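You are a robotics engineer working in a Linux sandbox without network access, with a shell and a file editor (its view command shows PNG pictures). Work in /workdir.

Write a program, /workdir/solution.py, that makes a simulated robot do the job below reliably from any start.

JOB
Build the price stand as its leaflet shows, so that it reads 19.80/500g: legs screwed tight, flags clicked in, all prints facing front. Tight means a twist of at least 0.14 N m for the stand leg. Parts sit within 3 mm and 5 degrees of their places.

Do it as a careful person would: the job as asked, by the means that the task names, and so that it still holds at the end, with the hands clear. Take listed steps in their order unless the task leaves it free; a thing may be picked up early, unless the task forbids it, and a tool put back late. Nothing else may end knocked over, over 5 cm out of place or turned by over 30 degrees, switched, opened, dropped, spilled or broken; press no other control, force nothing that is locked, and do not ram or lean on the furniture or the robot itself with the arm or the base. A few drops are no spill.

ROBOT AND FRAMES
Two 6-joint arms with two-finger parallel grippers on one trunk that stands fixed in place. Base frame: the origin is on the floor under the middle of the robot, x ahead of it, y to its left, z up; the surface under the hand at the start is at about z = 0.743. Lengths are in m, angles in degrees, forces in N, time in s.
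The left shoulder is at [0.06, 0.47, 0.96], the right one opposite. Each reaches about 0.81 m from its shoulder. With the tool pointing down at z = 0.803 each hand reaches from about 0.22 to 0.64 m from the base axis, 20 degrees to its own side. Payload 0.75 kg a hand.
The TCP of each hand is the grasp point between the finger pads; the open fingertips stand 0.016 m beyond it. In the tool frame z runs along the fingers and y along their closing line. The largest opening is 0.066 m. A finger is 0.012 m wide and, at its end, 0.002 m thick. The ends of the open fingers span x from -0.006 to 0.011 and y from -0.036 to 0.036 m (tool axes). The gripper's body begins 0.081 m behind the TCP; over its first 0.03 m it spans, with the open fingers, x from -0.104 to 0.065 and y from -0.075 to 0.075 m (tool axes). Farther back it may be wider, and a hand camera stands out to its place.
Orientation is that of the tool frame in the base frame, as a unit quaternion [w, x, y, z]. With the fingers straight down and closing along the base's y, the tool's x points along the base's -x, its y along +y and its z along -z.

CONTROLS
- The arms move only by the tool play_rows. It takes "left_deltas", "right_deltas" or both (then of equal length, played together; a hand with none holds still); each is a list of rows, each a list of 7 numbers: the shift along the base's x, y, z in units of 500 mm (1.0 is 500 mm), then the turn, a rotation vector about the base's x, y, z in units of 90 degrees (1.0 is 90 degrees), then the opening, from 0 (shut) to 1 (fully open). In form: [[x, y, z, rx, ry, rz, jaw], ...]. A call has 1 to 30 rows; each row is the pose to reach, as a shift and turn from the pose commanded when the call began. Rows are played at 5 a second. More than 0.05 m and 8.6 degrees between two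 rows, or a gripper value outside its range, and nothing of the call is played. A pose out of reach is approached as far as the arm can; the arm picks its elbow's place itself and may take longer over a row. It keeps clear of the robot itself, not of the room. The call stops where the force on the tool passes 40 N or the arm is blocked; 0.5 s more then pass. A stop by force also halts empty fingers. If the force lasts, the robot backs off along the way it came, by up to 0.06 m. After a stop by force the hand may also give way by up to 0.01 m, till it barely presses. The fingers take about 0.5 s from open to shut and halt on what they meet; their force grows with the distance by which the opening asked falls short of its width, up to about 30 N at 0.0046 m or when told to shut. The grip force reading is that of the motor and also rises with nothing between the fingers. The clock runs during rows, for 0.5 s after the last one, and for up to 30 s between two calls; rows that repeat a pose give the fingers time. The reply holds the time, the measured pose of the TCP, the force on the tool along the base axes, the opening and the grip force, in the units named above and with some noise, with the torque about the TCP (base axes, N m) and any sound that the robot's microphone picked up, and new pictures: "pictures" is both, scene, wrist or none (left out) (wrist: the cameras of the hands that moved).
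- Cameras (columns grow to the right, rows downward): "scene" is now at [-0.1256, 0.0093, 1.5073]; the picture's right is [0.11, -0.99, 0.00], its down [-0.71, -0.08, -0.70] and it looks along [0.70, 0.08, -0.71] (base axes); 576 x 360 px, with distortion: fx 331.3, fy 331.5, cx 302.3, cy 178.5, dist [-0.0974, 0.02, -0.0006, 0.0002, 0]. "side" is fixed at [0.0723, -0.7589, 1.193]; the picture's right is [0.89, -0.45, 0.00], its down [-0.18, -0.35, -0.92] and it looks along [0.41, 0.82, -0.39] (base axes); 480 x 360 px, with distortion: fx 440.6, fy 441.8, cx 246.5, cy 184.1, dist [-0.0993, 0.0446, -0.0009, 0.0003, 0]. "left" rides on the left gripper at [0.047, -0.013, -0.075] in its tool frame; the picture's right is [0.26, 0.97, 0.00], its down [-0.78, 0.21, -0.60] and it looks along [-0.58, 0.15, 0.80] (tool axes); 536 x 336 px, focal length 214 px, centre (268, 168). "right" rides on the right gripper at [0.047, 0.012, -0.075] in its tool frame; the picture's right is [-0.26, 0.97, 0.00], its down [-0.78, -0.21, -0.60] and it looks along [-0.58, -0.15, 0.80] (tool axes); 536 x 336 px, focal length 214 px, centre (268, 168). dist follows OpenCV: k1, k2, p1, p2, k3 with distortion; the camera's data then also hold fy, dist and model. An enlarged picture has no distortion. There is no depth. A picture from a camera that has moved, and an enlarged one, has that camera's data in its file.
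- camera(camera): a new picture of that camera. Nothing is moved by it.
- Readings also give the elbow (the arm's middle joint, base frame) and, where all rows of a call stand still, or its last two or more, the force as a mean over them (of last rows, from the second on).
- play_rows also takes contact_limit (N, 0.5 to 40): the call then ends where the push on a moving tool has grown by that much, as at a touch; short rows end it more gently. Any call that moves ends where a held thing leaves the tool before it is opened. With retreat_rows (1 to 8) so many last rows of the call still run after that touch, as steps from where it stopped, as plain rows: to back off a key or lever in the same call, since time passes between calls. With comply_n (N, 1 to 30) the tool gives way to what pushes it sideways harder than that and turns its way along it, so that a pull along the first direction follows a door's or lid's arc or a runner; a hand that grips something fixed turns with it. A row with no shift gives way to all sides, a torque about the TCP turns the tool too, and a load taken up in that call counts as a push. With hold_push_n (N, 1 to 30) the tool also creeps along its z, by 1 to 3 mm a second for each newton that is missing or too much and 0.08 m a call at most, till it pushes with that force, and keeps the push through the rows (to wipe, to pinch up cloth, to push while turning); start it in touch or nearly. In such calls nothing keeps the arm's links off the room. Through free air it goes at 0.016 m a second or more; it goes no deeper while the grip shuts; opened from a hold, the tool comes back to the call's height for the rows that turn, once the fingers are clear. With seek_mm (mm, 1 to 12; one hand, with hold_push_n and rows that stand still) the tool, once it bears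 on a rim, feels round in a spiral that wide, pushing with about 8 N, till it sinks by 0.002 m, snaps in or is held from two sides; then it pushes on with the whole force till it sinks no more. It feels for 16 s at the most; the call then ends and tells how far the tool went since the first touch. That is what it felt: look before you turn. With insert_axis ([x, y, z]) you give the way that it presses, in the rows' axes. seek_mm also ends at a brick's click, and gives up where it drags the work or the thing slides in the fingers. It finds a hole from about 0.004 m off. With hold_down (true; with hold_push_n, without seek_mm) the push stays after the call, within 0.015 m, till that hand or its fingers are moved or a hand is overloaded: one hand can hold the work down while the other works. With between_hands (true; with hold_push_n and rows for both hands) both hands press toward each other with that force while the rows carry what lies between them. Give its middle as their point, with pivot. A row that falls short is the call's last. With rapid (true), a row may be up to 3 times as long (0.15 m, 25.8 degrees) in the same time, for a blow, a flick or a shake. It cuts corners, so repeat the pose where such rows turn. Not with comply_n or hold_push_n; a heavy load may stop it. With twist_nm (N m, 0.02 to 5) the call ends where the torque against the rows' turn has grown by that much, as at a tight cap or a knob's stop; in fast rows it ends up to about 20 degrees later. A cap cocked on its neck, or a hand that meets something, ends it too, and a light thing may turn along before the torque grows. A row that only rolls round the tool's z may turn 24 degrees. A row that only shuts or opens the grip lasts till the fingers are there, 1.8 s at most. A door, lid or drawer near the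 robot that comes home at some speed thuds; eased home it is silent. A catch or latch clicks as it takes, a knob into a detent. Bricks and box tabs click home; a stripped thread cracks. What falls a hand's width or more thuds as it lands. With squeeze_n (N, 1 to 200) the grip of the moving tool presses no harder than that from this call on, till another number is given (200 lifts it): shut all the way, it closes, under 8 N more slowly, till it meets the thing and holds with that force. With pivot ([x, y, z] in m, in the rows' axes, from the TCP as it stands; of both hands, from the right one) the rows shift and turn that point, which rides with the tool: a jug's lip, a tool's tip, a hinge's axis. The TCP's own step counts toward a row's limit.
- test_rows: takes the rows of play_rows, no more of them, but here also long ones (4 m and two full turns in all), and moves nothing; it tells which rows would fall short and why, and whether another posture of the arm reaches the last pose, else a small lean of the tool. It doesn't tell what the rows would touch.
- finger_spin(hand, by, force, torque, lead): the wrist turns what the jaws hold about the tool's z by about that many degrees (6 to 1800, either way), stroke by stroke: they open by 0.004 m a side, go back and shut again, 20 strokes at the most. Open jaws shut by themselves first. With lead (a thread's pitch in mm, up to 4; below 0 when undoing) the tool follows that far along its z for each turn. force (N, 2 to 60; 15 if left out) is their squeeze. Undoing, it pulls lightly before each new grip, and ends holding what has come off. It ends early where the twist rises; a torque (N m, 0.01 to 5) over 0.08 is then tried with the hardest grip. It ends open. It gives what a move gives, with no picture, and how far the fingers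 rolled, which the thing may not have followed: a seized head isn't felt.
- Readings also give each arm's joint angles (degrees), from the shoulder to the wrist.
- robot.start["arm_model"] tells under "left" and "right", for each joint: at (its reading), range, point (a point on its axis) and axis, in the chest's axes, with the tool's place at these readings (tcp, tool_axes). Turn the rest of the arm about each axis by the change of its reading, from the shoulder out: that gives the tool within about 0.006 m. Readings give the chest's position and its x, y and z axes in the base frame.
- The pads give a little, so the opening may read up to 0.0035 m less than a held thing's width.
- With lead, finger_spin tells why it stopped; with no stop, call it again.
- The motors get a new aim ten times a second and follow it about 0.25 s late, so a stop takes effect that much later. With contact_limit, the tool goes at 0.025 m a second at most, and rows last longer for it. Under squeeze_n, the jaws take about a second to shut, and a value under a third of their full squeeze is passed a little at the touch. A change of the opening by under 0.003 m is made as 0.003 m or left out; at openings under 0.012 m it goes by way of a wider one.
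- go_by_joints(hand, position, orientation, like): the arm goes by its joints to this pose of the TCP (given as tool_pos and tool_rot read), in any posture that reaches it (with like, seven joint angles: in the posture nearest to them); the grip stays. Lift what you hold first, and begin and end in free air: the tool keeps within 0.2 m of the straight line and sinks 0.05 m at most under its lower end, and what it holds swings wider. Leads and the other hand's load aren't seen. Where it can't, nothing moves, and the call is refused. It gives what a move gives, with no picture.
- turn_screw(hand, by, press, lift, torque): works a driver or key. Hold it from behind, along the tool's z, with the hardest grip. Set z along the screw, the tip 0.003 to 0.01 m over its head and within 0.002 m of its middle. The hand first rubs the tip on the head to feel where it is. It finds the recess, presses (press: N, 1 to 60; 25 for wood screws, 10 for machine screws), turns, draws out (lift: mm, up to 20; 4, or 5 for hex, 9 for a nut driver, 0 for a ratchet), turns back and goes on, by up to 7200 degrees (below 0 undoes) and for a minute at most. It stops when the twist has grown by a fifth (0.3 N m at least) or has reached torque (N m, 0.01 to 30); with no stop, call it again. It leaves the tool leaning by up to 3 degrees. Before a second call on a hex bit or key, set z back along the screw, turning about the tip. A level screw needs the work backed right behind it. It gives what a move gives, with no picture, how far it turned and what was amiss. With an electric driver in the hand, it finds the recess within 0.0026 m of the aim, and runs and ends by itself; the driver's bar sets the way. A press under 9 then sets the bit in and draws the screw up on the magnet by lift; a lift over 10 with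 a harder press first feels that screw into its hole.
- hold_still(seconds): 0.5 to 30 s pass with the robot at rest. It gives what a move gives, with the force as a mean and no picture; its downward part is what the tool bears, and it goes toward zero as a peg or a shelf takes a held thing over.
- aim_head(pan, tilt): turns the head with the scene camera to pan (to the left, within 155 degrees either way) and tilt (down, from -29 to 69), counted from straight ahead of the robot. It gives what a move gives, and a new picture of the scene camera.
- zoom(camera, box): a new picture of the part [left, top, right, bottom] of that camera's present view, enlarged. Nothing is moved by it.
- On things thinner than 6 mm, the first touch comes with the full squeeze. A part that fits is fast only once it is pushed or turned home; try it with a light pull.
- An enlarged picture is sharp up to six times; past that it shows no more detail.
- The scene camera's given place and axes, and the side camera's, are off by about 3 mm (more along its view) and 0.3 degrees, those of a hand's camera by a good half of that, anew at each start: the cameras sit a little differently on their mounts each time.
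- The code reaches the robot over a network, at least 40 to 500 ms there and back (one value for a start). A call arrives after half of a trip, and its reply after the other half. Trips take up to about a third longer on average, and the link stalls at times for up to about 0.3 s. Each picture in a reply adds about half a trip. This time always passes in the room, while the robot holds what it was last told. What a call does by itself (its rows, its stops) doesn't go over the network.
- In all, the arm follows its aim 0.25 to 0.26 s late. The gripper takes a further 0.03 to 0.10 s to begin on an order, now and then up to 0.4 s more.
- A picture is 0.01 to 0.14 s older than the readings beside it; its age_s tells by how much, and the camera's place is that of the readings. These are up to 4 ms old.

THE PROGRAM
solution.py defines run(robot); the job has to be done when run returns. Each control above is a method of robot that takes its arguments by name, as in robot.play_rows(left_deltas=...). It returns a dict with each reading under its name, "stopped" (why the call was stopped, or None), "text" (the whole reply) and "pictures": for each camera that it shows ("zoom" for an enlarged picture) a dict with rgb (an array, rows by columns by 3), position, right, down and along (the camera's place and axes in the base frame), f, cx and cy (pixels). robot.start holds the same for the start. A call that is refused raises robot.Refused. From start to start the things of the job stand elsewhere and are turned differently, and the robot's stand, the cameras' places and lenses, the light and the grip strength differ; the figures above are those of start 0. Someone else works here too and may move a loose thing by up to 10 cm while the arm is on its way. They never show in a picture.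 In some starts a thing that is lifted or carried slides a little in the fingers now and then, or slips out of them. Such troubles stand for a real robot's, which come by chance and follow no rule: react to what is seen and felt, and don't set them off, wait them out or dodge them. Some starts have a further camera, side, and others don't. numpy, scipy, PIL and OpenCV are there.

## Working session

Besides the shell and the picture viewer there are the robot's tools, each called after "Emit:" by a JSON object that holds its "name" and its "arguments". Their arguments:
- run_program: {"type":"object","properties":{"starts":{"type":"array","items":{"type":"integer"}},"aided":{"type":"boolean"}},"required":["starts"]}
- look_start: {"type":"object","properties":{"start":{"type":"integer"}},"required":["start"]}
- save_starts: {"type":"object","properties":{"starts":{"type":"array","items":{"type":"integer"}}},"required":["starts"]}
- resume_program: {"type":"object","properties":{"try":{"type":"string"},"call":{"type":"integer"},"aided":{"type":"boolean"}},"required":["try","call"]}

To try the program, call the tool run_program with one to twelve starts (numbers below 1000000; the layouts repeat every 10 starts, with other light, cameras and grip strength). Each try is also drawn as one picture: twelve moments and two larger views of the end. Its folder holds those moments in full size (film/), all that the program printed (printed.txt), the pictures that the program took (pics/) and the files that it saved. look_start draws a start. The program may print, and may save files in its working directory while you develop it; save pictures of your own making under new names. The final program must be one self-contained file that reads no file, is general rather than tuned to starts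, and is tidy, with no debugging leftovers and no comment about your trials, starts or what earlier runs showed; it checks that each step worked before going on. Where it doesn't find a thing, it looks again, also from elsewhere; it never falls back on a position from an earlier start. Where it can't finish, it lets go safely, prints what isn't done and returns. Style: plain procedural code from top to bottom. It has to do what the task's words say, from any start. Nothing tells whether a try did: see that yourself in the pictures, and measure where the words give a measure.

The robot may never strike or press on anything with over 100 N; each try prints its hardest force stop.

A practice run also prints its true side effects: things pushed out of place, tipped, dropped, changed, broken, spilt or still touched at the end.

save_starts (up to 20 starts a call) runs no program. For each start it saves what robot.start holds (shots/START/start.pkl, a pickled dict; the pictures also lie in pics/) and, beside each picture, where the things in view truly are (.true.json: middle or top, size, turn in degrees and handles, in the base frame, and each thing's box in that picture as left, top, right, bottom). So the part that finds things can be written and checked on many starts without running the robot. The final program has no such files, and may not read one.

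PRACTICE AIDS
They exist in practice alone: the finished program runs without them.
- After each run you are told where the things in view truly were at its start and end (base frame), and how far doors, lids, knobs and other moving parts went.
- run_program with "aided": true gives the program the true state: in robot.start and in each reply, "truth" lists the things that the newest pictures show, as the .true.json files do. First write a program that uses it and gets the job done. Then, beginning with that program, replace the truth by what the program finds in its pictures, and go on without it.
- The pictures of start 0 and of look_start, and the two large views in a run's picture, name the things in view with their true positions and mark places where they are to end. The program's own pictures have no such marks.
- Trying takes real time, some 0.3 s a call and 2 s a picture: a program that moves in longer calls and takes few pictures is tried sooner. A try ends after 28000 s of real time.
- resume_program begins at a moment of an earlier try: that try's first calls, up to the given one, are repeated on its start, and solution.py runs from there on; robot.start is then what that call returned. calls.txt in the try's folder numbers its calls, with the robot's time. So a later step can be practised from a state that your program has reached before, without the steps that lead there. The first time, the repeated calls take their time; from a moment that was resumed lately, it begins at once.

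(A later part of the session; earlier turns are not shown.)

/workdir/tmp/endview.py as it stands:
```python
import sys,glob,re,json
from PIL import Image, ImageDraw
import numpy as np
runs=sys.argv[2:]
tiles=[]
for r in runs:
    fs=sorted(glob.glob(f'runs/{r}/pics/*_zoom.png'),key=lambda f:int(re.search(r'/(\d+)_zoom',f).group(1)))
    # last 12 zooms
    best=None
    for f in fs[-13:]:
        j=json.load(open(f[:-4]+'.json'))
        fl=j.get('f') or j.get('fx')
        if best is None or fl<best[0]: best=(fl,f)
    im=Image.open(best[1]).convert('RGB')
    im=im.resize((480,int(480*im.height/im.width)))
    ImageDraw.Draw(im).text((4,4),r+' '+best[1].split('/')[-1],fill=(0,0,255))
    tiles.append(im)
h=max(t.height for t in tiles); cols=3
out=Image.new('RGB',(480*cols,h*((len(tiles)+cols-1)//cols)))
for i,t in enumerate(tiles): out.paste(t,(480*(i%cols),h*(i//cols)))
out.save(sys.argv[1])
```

Emit:
{"name": "run_program", "arguments": {"starts": [240,241,242,243,244,245,246,247]}}

```text
start 240: the program ran to its end; ended at 1885 s after 982 calls; force stops 0; side effects: none; picture: runs/047_start240/film.png
truly, at the start (base frame, m): tile rail middle [0.535, -0.01, 0.768], turned -90.0 degrees; yuan tile middle [0.656, -0.183, 0.748], turned -71.0 degrees; number one tile middle [0.309, -0.016, 0.779], turned 176.0 degrees; number nine tile middle [0.382, -0.298, 0.771], turned -136.0 degrees; point tile middle [0.571, -0.235, 0.78], turned -90.0 degrees; number eight tile middle [0.599, 0.136, 0.779], turned -174.0 degrees; number zero tile middle [0.625, -0.064, 0.771], turned -108.0 degrees; weight tile middle [0.455, 0.215, 0.78], turned -90.0 degrees; red name card middle [0.595, -0.01, 0.814], turned -90.0 degrees; stand leg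 middle [0.354, 0.127, 0.762], turned -173.0 degrees; stand leg middle [0.355, -0.165, 0.782], turned -90.0 degrees; orange star flag middle [0.33, 0.05, 0.832], turned -90.0 degrees; green round flag middle [0.33, -0.07, 0.831], turned -90.0 degrees; number five tile middle [0.339, -0.235, 0.78], turned -90.0 degrees; clear divider middle [0.39, -0.36, 0.79], turned 0.0 degrees; stand foot middle [0.43, -0.01, 0.763], turned -90.0 degrees
truly, at the end (base frame, m): tile rail middle [0.429, -0.011, 0.83], turned -91.0 degrees; yuan tile middle [0.421, 0.092, 0.861], turned -91.0 degrees; number one tile middle [0.421, 0.057, 0.861], turned -91.0 degrees; number nine tile middle [0.42, 0.023, 0.861], turned -91.0 degrees; point tile middle [0.42, -0.003, 0.861], turned -91.0 degrees; number eight tile middle [0.419, -0.031, 0.861], turned -91.0 degrees; number zero tile middle [0.419, -0.064, 0.861], turned -91.0 degrees; weight tile middle [0.418, -0.105, 0.861], turned -91.0 degrees; red name card middle [0.44, -0.011, 0.895], turned -91.0 degrees; stand leg middle [0.43, 0.069, 0.795], turned 83.0 degrees; stand leg middle [0.428, -0.091, 0.795], turned 16.0 degrees; orange star flag middle [0.431, 0.125, 0.913], turned -91.0 degrees; green round flag middle [0.426, -0.147, 0.911], turned -91.0 degrees; clear divider middle [0.39, -0.436, 0.79], turned 0.0 degrees; clear divider middle [0.39, -0.398, 0.79], turned 0.0 degrees; clear divider middle [0.39, -0.474, 0.79], turned 0.0 degrees
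The price stand is built.

start 241: the program ran to its end; ended at 1681 s after 1107 calls; force stops 0; side effects: none; picture: runs/047_start241/film.png
truly, at the start (base frame, m): tile rail middle [0.535, -0.01, 0.768], turned -90.0 degrees; yuan tile middle [0.414, -0.189, 0.779], turned 123.0 degrees; number one tile middle [0.659, 0.212, 0.748], turned -84.0 degrees; number nine tile middle [0.527, -0.188, 0.779], turned -118.0 degrees; point tile middle [0.571, -0.235, 0.78], turned -90.0 degrees; number eight tile middle [0.471, 0.266, 0.771], turned -22.0 degrees; number zero tile middle [0.308, -0.139, 0.779], turned -67.0 degrees; weight tile middle [0.455, 0.215, 0.78], turned -90.0 degrees; red name card middle [0.595, -0.01, 0.814], turned -90.0 degrees; stand leg middle [0.359, 0.123, 0.762], turned -84.0 degrees; stand leg middle [0.369, -0.157, 0.762], turned -70.0 degrees; orange star flag middle [0.33, 0.05, 0.832], turned -90.0 degrees; green round flag middle [0.33, -0.07, 0.831], turned -90.0 degrees; number five tile middle [0.339, -0.235, 0.78], turned -90.0 degrees; number three tile middle [0.397, 0.215, 0.78], turned -90.0 degrees; clear divider middle [0.39, -0.36, 0.79], turned 0.0 degrees
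truly, at the end (base frame, m): tile rail middle [0.43, -0.01, 0.83], turned -90.0 degrees; yuan tile middle [0.42, 0.092, 0.861], turned -89.0 degrees; number one tile middle [0.42, 0.058, 0.861], turned -90.0 degrees; number nine tile middle [0.421, 0.025, 0.861], turned -89.0 degrees; point tile middle [0.421, -0.002, 0.861], turned -90.0 degrees; number eight tile middle [0.421, -0.029, 0.861], turned -89.0 degrees; number zero tile middle [0.421, -0.064, 0.861], turned -90.0 degrees; weight tile middle [0.421, -0.104, 0.861], turned -90.0 degrees; red name card middle [0.441, -0.01, 0.895], turned -89.0 degrees; stand leg middle [0.43, 0.071, 0.795], turned 44.0 degrees; stand leg middle [0.431, -0.089, 0.795], turned -79.0 degrees; orange star flag middle [0.429, 0.126, 0.913], turned -90.0 degrees; green round flag middle [0.431, -0.146, 0.911], turned -90.0 degrees; clear divider middle [0.39, -0.436, 0.79], turned 0.0 degrees; clear divider middle [0.39, -0.398, 0.79], turned 0.0 degrees; clear divider middle [0.39, -0.474, 0.79], turned 0.0 degrees
The price stand is built.

start 242: the program ran to its end; ended at 1283 s after 903 calls; force stops 0; side effects: none; picture: runs/047_start242/film.png
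truly, at the start (base frame, m): tile rail middle [0.535, 0.04, 0.768], turned -90.0 degrees; yuan tile middle [0.403, -0.245, 0.771], turned 63.0 degrees; number one tile middle [0.583, 0.203, 0.779], turned -119.0 degrees; number nine tile middle [0.417, -0.125, 0.779], turned -19.0 degrees; point tile middle [0.571, -0.185, 0.78], turned -90.0 degrees; number eight tile middle [0.279, -0.034, 0.768], turned 90.0 degrees; number zero tile middle [0.473, -0.24, 0.771], turned -164.0 degrees; weight tile middle [0.455, 0.265, 0.78], turned -90.0 degrees; red name card middle [0.595, 0.04, 0.814], turned -90.0 degrees; stand leg middle [0.329, 0.177, 0.762], turned -153.0 degrees; stand leg middle [0.344, -0.126, 0.762], turned -84.0 degrees; orange star flag middle [0.33, 0.1, 0.832], turned -90.0 degrees; green round flag middle [0.33, -0.02, 0.831], turned -90.0 degrees; number five tile middle [0.339, -0.185, 0.78], turned -90.0 degrees; stand foot middle [0.43, 0.04, 0.763], turned -90.0 degrees; clear divider middle [0.39, -0.31, 0.79], turned 0.0 degrees
truly, at the end (base frame, m): tile rail middle [0.429, 0.039, 0.83], turned -91.0 degrees; yuan tile middle [0.422, 0.141, 0.861], turned -90.0 degrees; number one tile middle [0.421, 0.107, 0.861], turned -90.0 degrees; number nine tile middle [0.421, 0.073, 0.861], turned -91.0 degrees; point tile middle [0.421, 0.047, 0.861], turned -90.0 degrees; number eight tile middle [0.42, 0.019, 0.861], turned -91.0 degrees; number zero tile middle [0.42, -0.014, 0.861], turned -91.0 degrees; weight tile middle [0.42, -0.055, 0.861], turned -90.0 degrees; red name card middle [0.44, 0.039, 0.895], turned -91.0 degrees; stand leg middle [0.43, 0.12, 0.795], turned 49.0 degrees; stand leg middle [0.429, -0.04, 0.795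], turned -69.0 degrees; orange star flag middle [0.431, 0.175, 0.913], turned -90.0 degrees; green round flag middle [0.428, -0.097, 0.911], turned -91.0 degrees; clear divider middle [0.39, -0.424, 0.79], turned 0.0 degrees; clear divider middle [0.39, -0.386, 0.79], turned 0.0 degrees; purple price tag middle [0.335, -0.5, 0.768], turned -90.0 degrees
The price stand is built.

start 243: the program ran to its end; ended at 1437 s after 1012 calls; force stops 0; side effects: none; picture: runs/047_start243/film.png
truly, at the start (base frame, m): tile rail middle [0.535, -0.01, 0.768], turned -90.0 degrees; yuan tile middle [0.529, -0.32, 0.764], turned 161.0 degrees; number one tile middle [0.36, 0.278, 0.771], turned -127.0 degrees; number nine tile middle [0.303, -0.171, 0.779], turned 91.0 degrees; point tile middle [0.571, -0.235, 0.78], turned -90.0 degrees; number eight tile middle [0.251, 0.133, 0.745], turned 91.0 degrees; number zero tile middle [0.657, -0.208, 0.748], turned -79.0 degrees; weight tile middle [0.455, 0.215, 0.78], turned -90.0 degrees; red name card middle [0.595, -0.01, 0.814], turned -90.0 degrees; stand leg middle [0.355, 0.145, 0.782], turned -90.0 degrees; stand leg middle [0.355, -0.165, 0.782], turned -90.0 degrees; orange star flag middle [0.33, 0.05, 0.832], turned -90.0 degrees; green round flag middle [0.33, -0.07, 0.831], turned -90.0 degrees; number five tile middle [0.339, -0.235, 0.78], turned -90.0 degrees; clear divider middle [0.39, -0.36, 0.79], turned 0.0 degrees; clear divider middle [0.39, -0.398, 0.79], turned 0.0 degrees
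truly, at the end (base frame, m): tile rail middle [0.43, -0.011, 0.83], turned -91.0 degrees; yuan tile middle [0.423, 0.091, 0.861], turned -91.0 degrees; number one tile middle [0.423, 0.057, 0.861], turned -91.0 degrees; number nine tile middle [0.422, 0.023, 0.861], turned -92.0 degrees; point tile middle [0.421, -0.004, 0.861], turned -91.0 degrees; number eight tile middle [0.421, -0.031, 0.861], turned -91.0 degrees; number zero tile middle [0.42, -0.065, 0.861], turned -91.0 degrees; weight tile middle [0.42, -0.105, 0.861], turned -91.0 degrees; red name card middle [0.441, -0.011, 0.895], turned -91.0 degrees; stand leg middle [0.432, 0.069, 0.795], turned 156.0 degrees; stand leg middle [0.43, -0.091, 0.795], turned 177.0 degrees; orange star flag middle [0.433, 0.125, 0.913], turned -91.0 degrees; green round flag middle [0.428, -0.147, 0.911], turned -91.0 degrees; clear divider middle [0.39, -0.436, 0.79], turned 0.0 degrees; clear divider middle [0.39, -0.398, 0.79], turned 0.0 degrees; clear divider middle [0.39, -0.474, 0.79], turned 0.0 degrees
The price stand is built.

start 244: the program ran to its end; ended at 1906 s after 1002 calls; force stops 1, the hardest at 40 N; side effects: none; picture: runs/047_start244/film.png
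truly, at the start (base frame, m): tile rail middle [0.535, 0.09, 0.768], turned -90.0 degrees; yuan tile middle [0.446, -0.072, 0.779], turned 141.0 degrees; number one tile middle [0.486, 0.245, 0.779], turned 69.0 degrees; number nine tile middle [0.603, -0.225, 0.761], turned -165.0 degrees; point tile middle [0.571, -0.135, 0.78], turned -90.0 degrees; number eight tile middle [0.371, 0.37, 0.771], turned -50.0 degrees; number zero tile middle [0.376, -0.051, 0.779], turned -173.0 degrees; weight tile middle [0.455, 0.315, 0.78], turned -90.0 degrees; red name card middle [0.595, 0.09, 0.814], turned -90.0 degrees; stand leg middle [0.355, 0.245, 0.782], turned -90.0 degrees; stand leg middle [0.373, -0.084, 0.763], turned -20.0 degrees; orange star flag middle [0.33, 0.15, 0.832], turned -90.0 degrees; green round flag middle [0.33, 0.03, 0.831], turned -90.0 degrees; number three tile middle [0.397, 0.315, 0.78], turned -90.0 degrees; number five tile middle [0.339, -0.135, 0.78], turned -90.0 degrees; stand foot middle [0.43, 0.09, 0.763], turned -90.0 degrees
truly, at the end (base frame, m): tile rail middle [0.427, 0.09, 0.83], turned -92.0 degrees; yuan tile middle [0.421, 0.192, 0.861], turned -92.0 degrees; number one tile middle [0.42, 0.158, 0.861], turned -92.0 degrees; number nine tile middle [0.419, 0.125, 0.861], turned -92.0 degrees; point tile middle [0.418, 0.098, 0.861], turned -91.0 degrees; number eight tile middle [0.417, 0.071, 0.861], turned -92.0 degrees; number zero tile middle [0.416, 0.036, 0.861], turned -91.0 degrees; weight tile middle [0.415, -0.005, 0.861], turned -91.0 degrees; red name card middle [0.438, 0.09, 0.895], turned -92.0 degrees; stand leg middle [0.43, 0.17, 0.795], turned 29.0 degrees; stand leg middle [0.425, 0.011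, 0.795], turned -82.0 degrees; orange star flag middle [0.431, 0.226, 0.913], turned -92.0 degrees; green round flag middle [0.423, -0.046, 0.911], turned -91.0 degrees; purple price tag middle [0.335, -0.45, 0.768], turned -90.0 degrees; clear divider middle [0.39, -0.374, 0.79], turned 0.0 degrees; clear divider middle [0.39, -0.336, 0.79], turned 0.0 degrees
The price stand is built.

start 245: the program ran to its end; ended at 1436 s after 977 calls; force stops 0; side effects: none; picture: runs/047_start245/film.png
truly, at the start (base frame, m): tile rail middle [0.535, -0.11, 0.768], turned -90.0 degrees; yuan tile middle [0.504, -0.387, 0.771], turned -22.0 degrees; number one tile middle [0.578, 0.021, 0.779], turned 71.0 degrees; number nine tile middle [0.4, -0.419, 0.76], turned 14.0 degrees; point tile middle [0.571, -0.335, 0.78], turned -90.0 degrees; number eight tile middle [0.434, 0.053, 0.779], turned -72.0 degrees; number zero tile middle [0.431, -0.256, 0.779], turned 119.0 degrees; weight tile middle [0.455, 0.115, 0.78], turned -90.0 degrees; red name card middle [0.595, -0.11, 0.814], turned -90.0 degrees; stand leg middle [0.353, 0.032, 0.762], turned 161.0 degrees; stand leg middle [0.355, -0.265, 0.782], turned -90.0 degrees; orange star flag middle [0.33, -0.05, 0.832], turned -90.0 degrees; green round flag middle [0.33, -0.17, 0.831], turned -90.0 degrees; number three tile middle [0.397, 0.115, 0.78], turned -90.0 degrees; stand foot middle [0.43, -0.11, 0.763], turned -90.0 degrees; number five tile middle [0.339, -0.335, 0.78], turned -90.0 degrees
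truly, at the end (base frame, m): tile rail middle [0.431, -0.108, 0.83], turned -90.0 degrees; yuan tile middle [0.423, -0.006, 0.861], turned -90.0 degrees; number one tile middle [0.423, -0.04, 0.861], turned -90.0 degrees; number nine tile middle [0.423, -0.073, 0.861], turned -90.0 degrees; point tile middle [0.422, -0.101, 0.861], turned -90.0 degrees; number eight tile middle [0.423, -0.127, 0.861], turned -90.0 degrees; number zero tile middle [0.422, -0.162, 0.861], turned -90.0 degrees; weight tile middle [0.422, -0.202, 0.861], turned -90.0 degrees; red name card middle [0.442, -0.107, 0.895], turned -90.0 degrees; stand leg middle [0.432, -0.028, 0.795], turned -65.0 degrees; stand leg middle [0.431, -0.188, 0.795], turned 114.0 degrees; orange star flag middle [0.431, 0.028, 0.913], turned -91.0 degrees; green round flag middle [0.431, -0.244, 0.911], turned -90.0 degrees; clear divider middle [0.39, -0.46, 0.79], turned 0.0 degrees; number five tile middle [0.339, -0.334, 0.78], turned -90.0 degrees; clear divider middle [0.39, -0.498, 0.79], turned 0.0 degrees
The price stand is built.

start 246: the program ran to its end; ended at 1360 s after 987 calls; force stops 0; side effects: none; picture: runs/047_start246/film.png
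truly, at the start (base frame, m): tile rail middle [0.535, -0.01, 0.768], turned -90.0 degrees; yuan tile middle [0.311, -0.184, 0.779], turned 46.0 degrees; number one tile middle [0.604, 0.117, 0.779], turned -179.0 degrees; number nine tile middle [0.328, -0.117, 0.779], turned -4.0 degrees; point tile middle [0.571, -0.235, 0.78], turned -90.0 degrees; number eight tile middle [0.298, 0.256, 0.771], turned 52.0 degrees; number zero tile middle [0.63, -0.329, 0.745], turned 5.0 degrees; weight tile middle [0.455, 0.215, 0.78], turned -90.0 degrees; red name card middle [0.595, -0.01, 0.814], turned -90.0 degrees; stand leg middle [0.366, 0.143, 0.762], turned -135.0 degrees; stand leg middle [0.355, -0.165, 0.782], turned -90.0 degrees; orange star flag middle [0.33, 0.05, 0.832], turned -90.0 degrees; green round flag middle [0.33, -0.07, 0.831], turned -90.0 degrees; clear divider middle [0.39, -0.36, 0.79], turned 0.0 degrees; clear divider middle [0.39, -0.398, 0.79], turned 0.0 degrees; number five tile middle [0.339, -0.235, 0.78], turned -90.0 degrees
truly, at the end (base frame, m): tile rail middle [0.43, -0.011, 0.83], turned -91.0 degrees; yuan tile middle [0.423, 0.091, 0.861], turned -90.0 degrees; number one tile middle [0.422, 0.057, 0.861], turned -91.0 degrees; number nine tile middle [0.422, 0.023, 0.861], turned -91.0 degrees; point tile middle [0.421, -0.004, 0.861], turned -91.0 degrees; number eight tile middle [0.421, -0.031, 0.861], turned -90.0 degrees; number zero tile middle [0.421, -0.065, 0.861], turned -91.0 degrees; weight tile middle [0.42, -0.105, 0.861], turned -91.0 degrees; red name card middle [0.441, -0.011, 0.895], turned -91.0 degrees; stand leg middle [0.432, 0.069, 0.795], turned 48.0 degrees; stand leg middle [0.43, -0.091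, 0.795], turned -169.0 degrees; orange star flag middle [0.432, 0.125, 0.913], turned -90.0 degrees; green round flag middle [0.429, -0.147, 0.911], turned -90.0 degrees; clear divider middle [0.39, -0.436, 0.79], turned 0.0 degrees; clear divider middle [0.39, -0.398, 0.79], turned 0.0 degrees; clear divider middle [0.39, -0.474, 0.79], turned 0.0 degrees
The price stand is built.

start 247: the program ran to its end; ended at 1340 s after 829 calls; force stops 0; side effects: none; picture: runs/047_start247/film.png
truly, at the start (base frame, m): tile rail middle [0.561, -0.051, 0.769], turned -91.0 degrees; yuan tile middle [0.475, -0.328, 0.771], turned 34.0 degrees; number one tile middle [0.612, 0.135, 0.78], turned 32.0 degrees; number nine tile middle [0.348, -0.069, 0.779], turned 88.0 degrees; point tile middle [0.621, -0.265, 0.781], turned -90.0 degrees; number eight tile middle [0.5, 0.132, 0.779], turned -10.0 degrees; number zero tile middle [0.588, -0.337, 0.771], turned 17.0 degrees; weight tile middle [0.505, 0.185, 0.78], turned -90.0 degrees; red name card middle [0.645, -0.04, 0.815], turned -90.0 degrees; stand leg middle [0.393, 0.122, 0.762], turned 94.0 degrees; stand leg middle [0.405, -0.195, 0.783], turned -90.0 degrees; orange star flag middle [0.38, 0.02, 0.833], turned -90.0 degrees; green round flag middle [0.38, -0.1, 0.831], turned -90.0 degrees; number five tile middle [0.389, -0.265, 0.78], turned -90.0 degrees; clear divider middle [0.44, -0.41, 0.79], turned 0.0 degrees; number three tile middle [0.447, 0.185, 0.78], turned -90.0 degrees
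truly, at the end (base frame, m): tile rail middle [0.478, -0.037, 0.83], turned -89.0 degrees; yuan tile middle [0.467, 0.065, 0.861], turned -89.0 degrees; number one tile middle [0.467, 0.031, 0.861], turned -89.0 degrees; number nine tile middle [0.468, -0.003, 0.861], turned -89.0 degrees; point tile middle [0.469, -0.03, 0.861], turned -89.0 degrees; number eight tile middle [0.469, -0.057, 0.861], turned -89.0 degrees; number zero tile middle [0.47, -0.091, 0.861], turned -89.0 degrees; weight tile middle [0.471, -0.132, 0.861], turned -89.0 degrees; red name card middle [0.489, -0.036, 0.895], turned -89.0 degrees; stand leg middle [0.476, 0.043, 0.795], turned 41.0 degrees; stand leg middle [0.479, -0.117, 0.795], turned 174.0 degrees; orange star flag middle [0.475, 0.099, 0.913], turned -90.0 degrees; green round flag middle [0.48, -0.173, 0.911], turned -89.0 degrees; clear divider middle [0.44, -0.448, 0.79], turned 0.0 degrees; clear divider middle [0.44, -0.41, 0.79], turned 0.0 degrees; clear divider middle [0.44, -0.486, 0.79], turned 0.0 degrees
The price stand is built.
```

```bash
cd /workdir; cmp sol.py solution.py && echo same; cp solution.py tmp/solution_run047.py; python3 tmp/endview.py tmp/end.png $(ls runs | grep ^047); ls runs | grep ^047
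```

```text
same
047_start240
047_start241
047_start242
047_start243
047_start244
047_start245
047_start246
047_start247
```

View /workdir/tmp/end.png

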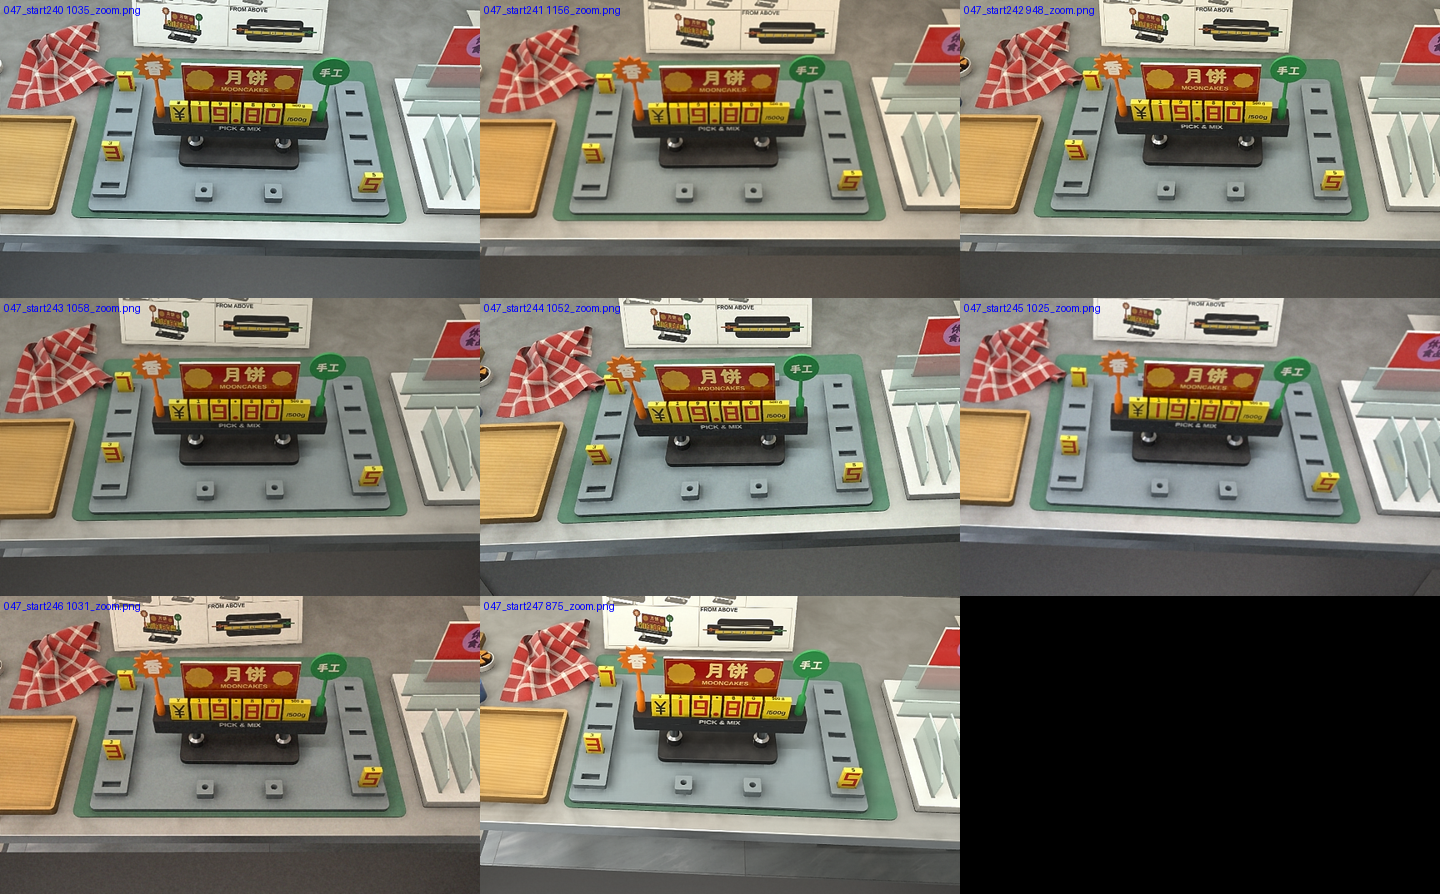

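Emit:
{"name": "run_program", "arguments": {"starts": [248,249,250,251,253,254,258,259]}}

```text
start 248: the program ran to its end; ended at 1710 s after 1166 calls; force stops 0; side effects: none; picture: runs/048_start248/film.png
truly, at the start (base frame, m): tile rail middle [0.582, 0.061, 0.768], turned 91.0 degrees; yuan tile middle [0.491, -0.185, 0.771], turned 48.0 degrees; number one tile middle [0.607, 0.268, 0.779], turned 5.0 degrees; number nine tile middle [0.417, 0.006, 0.779], turned 101.0 degrees; point tile middle [0.621, -0.135, 0.78], turned -90.0 degrees; number eight tile middle [0.348, 0.299, 0.779], turned 85.0 degrees; number zero tile middle [0.566, -0.208, 0.757], turned -120.0 degrees; weight tile middle [0.505, 0.315, 0.78], turned -90.0 degrees; red name card middle [0.645, 0.09, 0.814], turned -90.0 degrees; stand leg middle [0.404, 0.262, 0.762], turned -72.0 degrees; stand leg middle [0.405, -0.065, 0.782], turned -90.0 degrees; orange star flag middle [0.38, 0.15, 0.832], turned -90.0 degrees; green round flag middle [0.38, 0.03, 0.831], turned -90.0 degrees; number five tile middle [0.389, -0.135, 0.78], turned -90.0 degrees; clear divider middle [0.44, -0.26, 0.79], turned 0.0 degrees; clear divider middle [0.44, -0.298, 0.79], turned 0.0 degrees
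truly, at the end (base frame, m): tile rail middle [0.478, 0.091, 0.83], turned -92.0 degrees; yuan tile middle [0.472, 0.193, 0.861], turned -92.0 degrees; number one tile middle [0.471, 0.159, 0.861], turned -92.0 degrees; number nine tile middle [0.47, 0.125, 0.861], turned -92.0 degrees; point tile middle [0.469, 0.098, 0.861], turned -92.0 degrees; number eight tile middle [0.469, 0.071, 0.861], turned -92.0 degrees; number zero tile middle [0.468, 0.037, 0.861], turned -92.0 degrees; weight tile middle [0.466, -0.004, 0.861], turned -92.0 degrees; red name card middle [0.489, 0.091, 0.895], turned -92.0 degrees; stand leg middle [0.48, 0.171, 0.795], turned 141.0 degrees; stand leg middle [0.476, 0.011, 0.795], turned -102.0 degrees; orange star flag middle [0.482, 0.227, 0.913], turned -92.0 degrees; green round flag middle [0.474, -0.045, 0.911], turned -92.0 degrees; purple price tag middle [0.385, -0.45, 0.768], turned -90.0 degrees; clear divider middle [0.44, -0.374, 0.79], turned 0.0 degrees; clear divider middle [0.44, -0.336, 0.79], turned 0.0 degrees
The price stand is built.

start 249: the program ran to its end; ended at 1347 s after 854 calls; force stops 0; side effects: none; picture: runs/048_start249/film.png
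truly, at the start (base frame, m): tile rail middle [0.535, 0.09, 0.768], turned -90.0 degrees; yuan tile middle [0.307, -0.115, 0.779], turned 69.0 degrees; number one tile middle [0.455, 0.262, 0.779], turned 42.0 degrees; number nine tile middle [0.298, -0.036, 0.779], turned 128.0 degrees; point tile middle [0.571, -0.135, 0.78], turned -90.0 degrees; number eight tile middle [0.535, 0.269, 0.779], turned 121.0 degrees; number zero tile middle [0.302, -0.159, 0.779], turned -99.0 degrees; weight tile middle [0.455, 0.315, 0.78], turned -90.0 degrees; red name card middle [0.595, 0.09, 0.814], turned -90.0 degrees; stand leg middle [0.354, 0.252, 0.762], turned -87.0 degrees; stand leg middle [0.378, -0.076, 0.764], turned 22.0 degrees; orange star flag middle [0.33, 0.15, 0.832], turned -90.0 degrees; green round flag middle [0.33, 0.03, 0.831], turned -90.0 degrees; number five tile middle [0.339, -0.135, 0.78], turned -90.0 degrees; number three tile middle [0.397, 0.315, 0.78], turned -90.0 degrees; clear divider middle [0.39, -0.26, 0.79], turned 0.0 degrees
truly, at the end (base frame, m): tile rail middle [0.427, 0.091, 0.83], turned -90.0 degrees; yuan tile middle [0.418, 0.192, 0.861], turned -90.0 degrees; number one tile middle [0.418, 0.158, 0.861], turned -90.0 degrees; number nine tile middle [0.418, 0.125, 0.861], turned -90.0 degrees; point tile middle [0.418, 0.098, 0.861], turned -90.0 degrees; number eight tile middle [0.418, 0.07, 0.861], turned -90.0 degrees; number zero tile middle [0.418, 0.037, 0.861], turned -90.0 degrees; weight tile middle [0.419, -0.004, 0.861], turned -90.0 degrees; red name card middle [0.438, 0.091, 0.895], turned -90.0 degrees; stand leg middle [0.427, 0.171, 0.795], turned 140.0 degrees; stand leg middle [0.427, 0.011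, 0.795], turned -132.0 degrees; orange star flag middle [0.426, 0.227, 0.913], turned -90.0 degrees; green round flag middle [0.428, -0.045, 0.911], turned -90.0 degrees; purple price tag middle [0.335, -0.45, 0.768], turned -90.0 degrees; clear divider middle [0.39, -0.374, 0.79], turned 0.0 degrees; clear divider middle [0.39, -0.336, 0.79], turned 0.0 degrees
The price stand is built.

start 250: the program ran to its end; ended at 1282 s after 952 calls; force stops 0; side effects: none; picture: runs/048_start250/film.png
truly, at the start (base frame, m): tile rail middle [0.535, -0.01, 0.768], turned -90.0 degrees; yuan tile middle [0.656, -0.183, 0.748], turned -71.0 degrees; number one tile middle [0.309, -0.016, 0.779], turned 177.0 degrees; number nine tile middle [0.382, -0.298, 0.771], turned -136.0 degrees; point tile middle [0.571, -0.235, 0.78], turned -90.0 degrees; number eight tile middle [0.599, 0.136, 0.779], turned -174.0 degrees; number zero tile middle [0.625, -0.064, 0.771], turned -108.0 degrees; weight tile middle [0.455, 0.215, 0.78], turned -90.0 degrees; red name card middle [0.595, -0.01, 0.814], turned -90.0 degrees; stand leg middle [0.354, 0.127, 0.762], turned -173.0 degrees; stand leg middle [0.355, -0.165, 0.782], turned -90.0 degrees; orange star flag middle [0.33, 0.05, 0.832], turned -90.0 degrees; green round flag middle [0.33, -0.07, 0.831], turned -90.0 degrees; number three tile middle [0.397, 0.215, 0.78], turned -90.0 degrees; number five tile middle [0.339, -0.235, 0.78], turned -90.0 degrees; stand foot middle [0.43, -0.01, 0.763], turned -90.0 degrees
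truly, at the end (base frame, m): tile rail middle [0.43, -0.009, 0.83], turned -90.0 degrees; yuan tile middle [0.42, 0.092, 0.861], turned -90.0 degrees; number one tile middle [0.42, 0.059, 0.861], turned -90.0 degrees; number nine tile middle [0.42, 0.025, 0.861], turned -90.0 degrees; point tile middle [0.421, -0.002, 0.861], turned -90.0 degrees; number eight tile middle [0.421, -0.029, 0.861], turned -90.0 degrees; number zero tile middle [0.421, -0.063, 0.861], turned -90.0 degrees; weight tile middle [0.421, -0.105, 0.861], turned -90.0 degrees; red name card middle [0.441, -0.009, 0.895], turned -90.0 degrees; stand leg middle [0.429, 0.07, 0.795], turned 86.0 degrees; stand leg middle [0.43, -0.09, 0.795], turned 61.0 degrees; orange star flag middle [0.429, 0.127, 0.913], turned -89.0 degrees; green round flag middle [0.43, -0.145, 0.911], turned -89.0 degrees; clear divider middle [0.39, -0.436, 0.79], turned 0.0 degrees; clear divider middle [0.39, -0.398, 0.79], turned 0.0 degrees; clear divider middle [0.39, -0.474, 0.79], turned 0.0 degrees
The price stand is built.

start 251: the program ran to its end; ended at 1618 s after 1068 calls; force stops 0; side effects: none; picture: runs/048_start251/film.png
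truly, at the start (base frame, m): tile rail middle [0.535, -0.01, 0.768], turned -90.0 degrees; yuan tile middle [0.414, -0.189, 0.779], turned 123.0 degrees; number one tile middle [0.659, 0.212, 0.748], turned -84.0 degrees; number nine tile middle [0.527, -0.188, 0.779], turned -118.0 degrees; point tile middle [0.571, -0.235, 0.78], turned -90.0 degrees; number eight tile middle [0.471, 0.267, 0.771], turned -22.0 degrees; number zero tile middle [0.308, -0.139, 0.779], turned -67.0 degrees; weight tile middle [0.455, 0.215, 0.78], turned -90.0 degrees; red name card middle [0.595, -0.01, 0.814], turned -90.0 degrees; stand leg middle [0.359, 0.123, 0.762], turned -84.0 degrees; stand leg middle [0.369, -0.157, 0.762], turned -70.0 degrees; orange star flag middle [0.33, 0.05, 0.832], turned -90.0 degrees; green round flag middle [0.33, -0.07, 0.831], turned -90.0 degrees; number five tile middle [0.339, -0.235, 0.78], turned -90.0 degrees; clear divider middle [0.39, -0.36, 0.79], turned 0.0 degrees; clear divider middle [0.39, -0.398, 0.79], turned 0.0 degrees
truly, at the end (base frame, m): tile rail middle [0.43, -0.01, 0.83], turned -91.0 degrees; yuan tile middle [0.422, 0.092, 0.861], turned -91.0 degrees; number one tile middle [0.422, 0.058, 0.861], turned -91.0 degrees; number nine tile middle [0.421, 0.024, 0.861], turned -91.0 degrees; point tile middle [0.421, -0.003, 0.861], turned -91.0 degrees; number eight tile middle [0.421, -0.03, 0.861], turned -91.0 degrees; number zero tile middle [0.42, -0.063, 0.861], turned -91.0 degrees; weight tile middle [0.42, -0.105, 0.861], turned -91.0 degrees; red name card middle [0.441, -0.01, 0.895], turned -91.0 degrees; stand leg middle [0.431, 0.07, 0.795], turned 45.0 degrees; stand leg middle [0.43, -0.09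, 0.795], turned -43.0 degrees; orange star flag middle [0.431, 0.126, 0.913], turned -91.0 degrees; green round flag middle [0.429, -0.146, 0.911], turned -91.0 degrees; clear divider middle [0.39, -0.436, 0.79], turned 0.0 degrees; clear divider middle [0.39, -0.398, 0.79], turned 0.0 degrees; clear divider middle [0.39, -0.474, 0.79], turned 0.0 degrees
The price stand is built.

start 253: the program ran to its end; ended at 1609 s after 1046 calls; force stops 0; side effects: none; picture: runs/048_start253/film.png
truly, at the start (base frame, m): tile rail middle [0.535, -0.01, 0.768], turned -90.0 degrees; yuan tile middle [0.529, -0.32, 0.764], turned 161.0 degrees; number one tile middle [0.36, 0.278, 0.771], turned -127.0 degrees; number nine tile middle [0.303, -0.171, 0.779], turned 91.0 degrees; point tile middle [0.571, -0.235, 0.78], turned -90.0 degrees; number eight tile middle [0.251, 0.133, 0.745], turned 91.0 degrees; number zero tile middle [0.657, -0.208, 0.748], turned -79.0 degrees; weight tile middle [0.455, 0.215, 0.78], turned -90.0 degrees; red name card middle [0.595, -0.01, 0.814], turned -90.0 degrees; stand leg middle [0.355, 0.145, 0.782], turned -90.0 degrees; stand leg middle [0.355, -0.165, 0.782], turned -90.0 degrees; orange star flag middle [0.33, 0.05, 0.832], turned -90.0 degrees; green round flag middle [0.33, -0.07, 0.831], turned -90.0 degrees; number three tile middle [0.397, 0.215, 0.78], turned -90.0 degrees; stand foot middle [0.43, -0.01, 0.763], turned -90.0 degrees; parts board middle [0.455, -0.01, 0.756], turned -90.0 degrees
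truly, at the end (base frame, m): tile rail middle [0.429, -0.01, 0.83], turned -91.0 degrees; yuan tile middle [0.421, 0.092, 0.861], turned -91.0 degrees; number one tile middle [0.42, 0.058, 0.861], turned -90.0 degrees; number nine tile middle [0.42, 0.024, 0.861], turned -91.0 degrees; point tile middle [0.419, -0.003, 0.861], turned -91.0 degrees; number eight tile middle [0.42, -0.03, 0.861], turned -91.0 degrees; number zero tile middle [0.419, -0.064, 0.861], turned -91.0 degrees; weight tile middle [0.418, -0.104, 0.861], turned -91.0 degrees; red name card middle [0.44, -0.01, 0.895], turned -91.0 degrees; stand leg middle [0.43, 0.07, 0.795], turned -9.0 degrees; stand leg middle [0.428, -0.09, 0.795], turned -11.0 degrees; orange star flag middle [0.43, 0.126, 0.913], turned -91.0 degrees; green round flag middle [0.427, -0.146, 0.911], turned -91.0 degrees; clear divider middle [0.39, -0.436, 0.79], turned 0.0 degrees; clear divider middle [0.39, -0.398, 0.79], turned 0.0 degrees; clear divider middle [0.39, -0.474, 0.79], turned 0.0 degrees
The price stand is built.

start 254: the program ran to its end; ended at 1114 s after 542 calls; force stops 0; side effects: none; picture: runs/048_start254/film.png
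truly, at the start (base frame, m): tile rail middle [0.535, 0.09, 0.768], turned -90.0 degrees; yuan tile middle [0.446, -0.072, 0.779], turned 141.0 degrees; number one tile middle [0.486, 0.245, 0.779], turned 69.0 degrees; number nine tile middle [0.603, -0.225, 0.761], turned -165.0 degrees; point tile middle [0.571, -0.135, 0.78], turned -90.0 degrees; number eight tile middle [0.371, 0.37, 0.771], turned -50.0 degrees; number zero tile middle [0.376, -0.051, 0.779], turned -173.0 degrees; weight tile middle [0.455, 0.315, 0.78], turned -90.0 degrees; red name card middle [0.595, 0.09, 0.814], turned -90.0 degrees; stand leg middle [0.355, 0.245, 0.782], turned -90.0 degrees; stand leg middle [0.373, -0.084, 0.763], turned -20.0 degrees; orange star flag middle [0.33, 0.15, 0.832], turned -90.0 degrees; green round flag middle [0.33, 0.03, 0.831], turned -90.0 degrees; number five tile middle [0.339, -0.135, 0.78], turned -90.0 degrees; clear divider middle [0.39, -0.26, 0.79], turned 0.0 degrees; number three tile middle [0.397, 0.315, 0.78], turned -90.0 degrees
truly, at the end (base frame, m): tile rail middle [0.422, 0.09, 0.836], turned -96.0 degrees; yuan tile middle [0.443, 0.255, 0.779], turned -89.0 degrees; number one tile middle [0.487, 0.244, 0.779], turned 69.0 degrees; number nine tile middle [0.603, -0.225, 0.761], turned -165.0 degrees; point tile middle [0.572, -0.136, 0.78], turned -90.0 degrees; number eight tile middle [0.371, 0.37, 0.771], turned -50.0 degrees; number zero tile middle [0.396, 0.239, 0.779], turned -90.0 degrees; weight tile middle [0.456, 0.314, 0.78], turned -90.0 degrees; red name card middle [0.596, 0.089, 0.814], turned -90.0 degrees; stand leg middle [0.432, 0.169, 0.795], turned -7.0 degrees; stand leg middle [0.431, 0.009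, 0.795], turned -62.0 degrees; orange star flag middle [0.331, 0.15, 0.832], turned -90.0 degrees; green round flag middle [0.331, 0.03, 0.831], turned -90.0 degrees; purple price tag middle [0.335, -0.45, 0.768], turned -90.0 degrees; clear divider middle [0.39, -0.374, 0.79], turned 0.0 degrees; green price tag middle [0.383, -0.45, 0.768], turned -90.0 degrees
Not done: rail, yuan, one, nine, point, eight, zero, weight, card, star, round

start 258: the program ran to its end; ended at 1702 s after 1150 calls; force stops 0; side effects: none; picture: runs/048_start258/film.png
truly, at the start (base frame, m): tile rail middle [0.582, 0.061, 0.768], turned 91.0 degrees; yuan tile middle [0.491, -0.185, 0.771], turned 48.0 degrees; number one tile middle [0.607, 0.268, 0.779], turned 5.0 degrees; number nine tile middle [0.417, 0.006, 0.779], turned 101.0 degrees; point tile middle [0.621, -0.135, 0.78], turned -90.0 degrees; number eight tile middle [0.348, 0.299, 0.779], turned 85.0 degrees; number zero tile middle [0.566, -0.208, 0.757], turned -120.0 degrees; weight tile middle [0.505, 0.315, 0.78], turned -90.0 degrees; red name card middle [0.645, 0.09, 0.814], turned -90.0 degrees; stand leg middle [0.404, 0.262, 0.762], turned -72.0 degrees; stand leg middle [0.405, -0.065, 0.782], turned -90.0 degrees; orange star flag middle [0.38, 0.15, 0.832], turned -90.0 degrees; green round flag middle [0.38, 0.03, 0.831], turned -90.0 degrees; number five tile middle [0.389, -0.135, 0.78], turned -90.0 degrees; clear divider middle [0.44, -0.26, 0.79], turned 0.0 degrees; clear divider middle [0.44, -0.298, 0.79], turned 0.0 degrees
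truly, at the end (base frame, m): tile rail middle [0.477, 0.093, 0.83], turned -92.0 degrees; yuan tile middle [0.471, 0.195, 0.861], turned -92.0 degrees; number one tile middle [0.47, 0.16, 0.861], turned -92.0 degrees; number nine tile middle [0.469, 0.127, 0.861], turned -92.0 degrees; point tile middle [0.468, 0.1, 0.861], turned -92.0 degrees; number eight tile middle [0.467, 0.073, 0.861], turned -92.0 degrees; number zero tile middle [0.466, 0.039, 0.861], turned -92.0 degrees; weight tile middle [0.464, -0.002, 0.861], turned -92.0 degrees; red name card middle [0.487, 0.093, 0.895], turned -92.0 degrees; stand leg middle [0.48, 0.173, 0.795], turned 139.0 degrees; stand leg middle [0.474, 0.013, 0.795], turned -23.0 degrees; orange star flag middle [0.481, 0.229, 0.913], turned -92.0 degrees; green round flag middle [0.472, -0.043, 0.911], turned -91.0 degrees; purple price tag middle [0.385, -0.45, 0.768], turned -90.0 degrees; clear divider middle [0.44, -0.374, 0.79], turned 0.0 degrees; clear divider middle [0.44, -0.336, 0.79], turned 0.0 degrees
The price stand is built.

start 259: the program ran to its end; ended at 1473 s after 834 calls; force stops 0; side effects: none; picture: runs/048_start259/film.png
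truly, at the start (base frame, m): tile rail middle [0.535, 0.09, 0.768], turned -90.0 degrees; yuan tile middle [0.307, -0.115, 0.779], turned 69.0 degrees; number one tile middle [0.455, 0.262, 0.779], turned 42.0 degrees; number nine tile middle [0.298, -0.036, 0.779], turned 128.0 degrees; point tile middle [0.571, -0.135, 0.78], turned -90.0 degrees; number eight tile middle [0.535, 0.269, 0.779], turned 121.0 degrees; number zero tile middle [0.302, -0.159, 0.779], turned -99.0 degrees; weight tile middle [0.455, 0.315, 0.78], turned -90.0 degrees; red name card middle [0.595, 0.09, 0.814], turned -90.0 degrees; stand leg middle [0.354, 0.252, 0.762], turned -87.0 degrees; stand leg middle [0.378, -0.076, 0.764], turned 22.0 degrees; orange star flag middle [0.33, 0.15, 0.832], turned -90.0 degrees; green round flag middle [0.33, 0.03, 0.831], turned -90.0 degrees; number five tile middle [0.339, -0.135, 0.78], turned -90.0 degrees; stand foot middle [0.43, 0.09, 0.763], turned -90.0 degrees; clear divider middle [0.39, -0.26, 0.79], turned 0.0 degrees
truly, at the end (base frame, m): tile rail middle [0.429, 0.09, 0.83], turned -90.0 degrees; yuan tile middle [0.421, 0.191, 0.861], turned -90.0 degrees; number one tile middle [0.42, 0.157, 0.861], turned -90.0 degrees; number nine tile middle [0.42, 0.124, 0.861], turned -90.0 degrees; point tile middle [0.42, 0.097, 0.861], turned -90.0 degrees; number eight tile middle [0.421, 0.07, 0.861], turned -90.0 degrees; number zero tile middle [0.42, 0.036, 0.861], turned -90.0 degrees; weight tile middle [0.421, -0.006, 0.861], turned -90.0 degrees; red name card middle [0.441, 0.09, 0.895], turned -90.0 degrees; stand leg middle [0.43, 0.17, 0.795], turned 144.0 degrees; stand leg middle [0.43, 0.01, 0.795], turned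 -103.0 degrees; orange star flag middle [0.429, 0.226, 0.913], turned -90.0 degrees; green round flag middle [0.43, -0.046, 0.911], turned -89.0 degrees; purple price tag middle [0.335, -0.45, 0.768], turned -90.0 degrees; clear divider middle [0.39, -0.374, 0.79], turned 0.0 degrees; clear divider middle [0.39, -0.336, 0.79], turned 0.0 degrees
The price stand is built.
```

```bash
cd /workdir; python3 tmp/endview.py tmp/end.png $(ls runs | grep ^048); ls runs/048_start254 runs/048_start254/pics | head -20; tail -120 runs/048_start254/calls.txt | cut -c1-200
```

```text
runs/048_start254:
calls.txt
film
film.png
pics
printed.txt
solution.py

runs/048_start254/pics:
000_left.json
000_left.png
000_right.json
000_right.png
000_scene.json
000_scene.png
000_side.json
000_side.png
003_zoom.json
003_zoom.png
008_zoom.json
423 869.4 s zoom
424 870.5 s zoom
425 872.7 s go_by_joints
426 876.7 s play_rows
427 877.1 s zoom
428 882.1 s play_rows
429 882.6 s zoom
430 884.0 s zoom
431 885.3 s zoom
432 886.4 s zoom
433 887.6 s zoom
434 888.8 s zoom
435 892.4 s play_rows
436 892.9 s zoom
437 894.1 s zoom
438 895.1 s zoom
439 898.6 s play_rows
440 899.1 s zoom
441 903.3 s play_rows
442 903.7 s zoom
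443 910.6 s play_rows
444 914.6 s play_rows
445 915.1 s zoom
446 915.8 s zoom
447 920.4 s play_rows
448 920.9 s zoom
449 921.6 s zoom
450 922.3 s zoom
451 923.4 s zoom
452 924.5 s zoom
453 926.0 s zoom
454 930.5 s play_rows
455 931.0 s zoom
456 936.0 s play_rows
457 936.5 s zoom
458 938.0 s zoom
459 943.8 s play_rows
460 948.8 s play_rows
461 949.3 s zoom
462 950.0 s zoom
463 950.8 s zoom
464 956.2 s play_rows
465 956.8 s zoom
466 957.5 s zoom
467 958.3 s zoom
468 959.3 s zoom
469 960.5 s zoom
470 961.9 s zoom
471 966.5 s play_rows
472 967.0 s zoom
473 972.0 s play_rows
474 972.4 s zoom
475 973.9 s zoom
476 975.2 s zoom
477 976.3 s zoom
478 977.6 s zoom
479 978.9 s zoom
480 982.3 s play_rows
481 982.8 s zoom
482 984.0 s zoom
483 985.1 s zoom
484 986.2 s zoom
485 989.6 s play_rows
486 990.0 s zoom
487 994.3 s play_rows
488 994.8 s zoom
489 999.5 s play_rows
490 1004.7 s play_rows
491 1005.2 s zoom
492 1006.0 s zoom
493 1011.6 s play_rows
494 1012.0 s zoom
495 1012.8 s zoom
496 1013.5 s zoom
497 1014.6 s zoom
498 1015.8 s zoom
499 1017.3 s zoom
500 1021.9 s play_rows
501 1022.3 s zoom
502 1027.3 s play_rows
503 1027.8 s zoom
504 1029.2 s zoom
505 1035.0 s play_rows
506 1039.8 s play_rows
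507 1040.3 s zoom
508 1041.0 s zoom
509 1041.8 s zoom
510 1045.5 s play_rows
511 1046.7 s play_rows
512 1048.3 s play_rows
513 1051.3 s play_rows
514 1051.8 s zoom
515 1052.6 s zoom
516 1057.5 s play_rows
517 1058.0 s zoom
518 1058.7 s zoom
519 1059.4 s zoom
520 1060.2 s zoom
521 1061.3 s zoom
522 1062.5 s zoom
523 1064.3 s zoom
524 1065.5 s zoom
525 1066.7 s zoom
526 1067.8 s zoom
527 1068.8 s zoom
528 1072.6 s play_rows
529 1073.1 s zoom
530 1074.3 s zoom
531 1078.1 s play_rows
532 1082.1 s play_rows
533 1082.6 s zoom
534 1087.1 s play_rows
535 1093.0 s play_rows
536 1093.5 s zoom
537 1100.2 s play_rows
538 1105.2 s play_rows
539 1105.6 s zoom
540 1107.0 s zoom
541 1108.3 s zoom
542 1114.1 s play_rows
```

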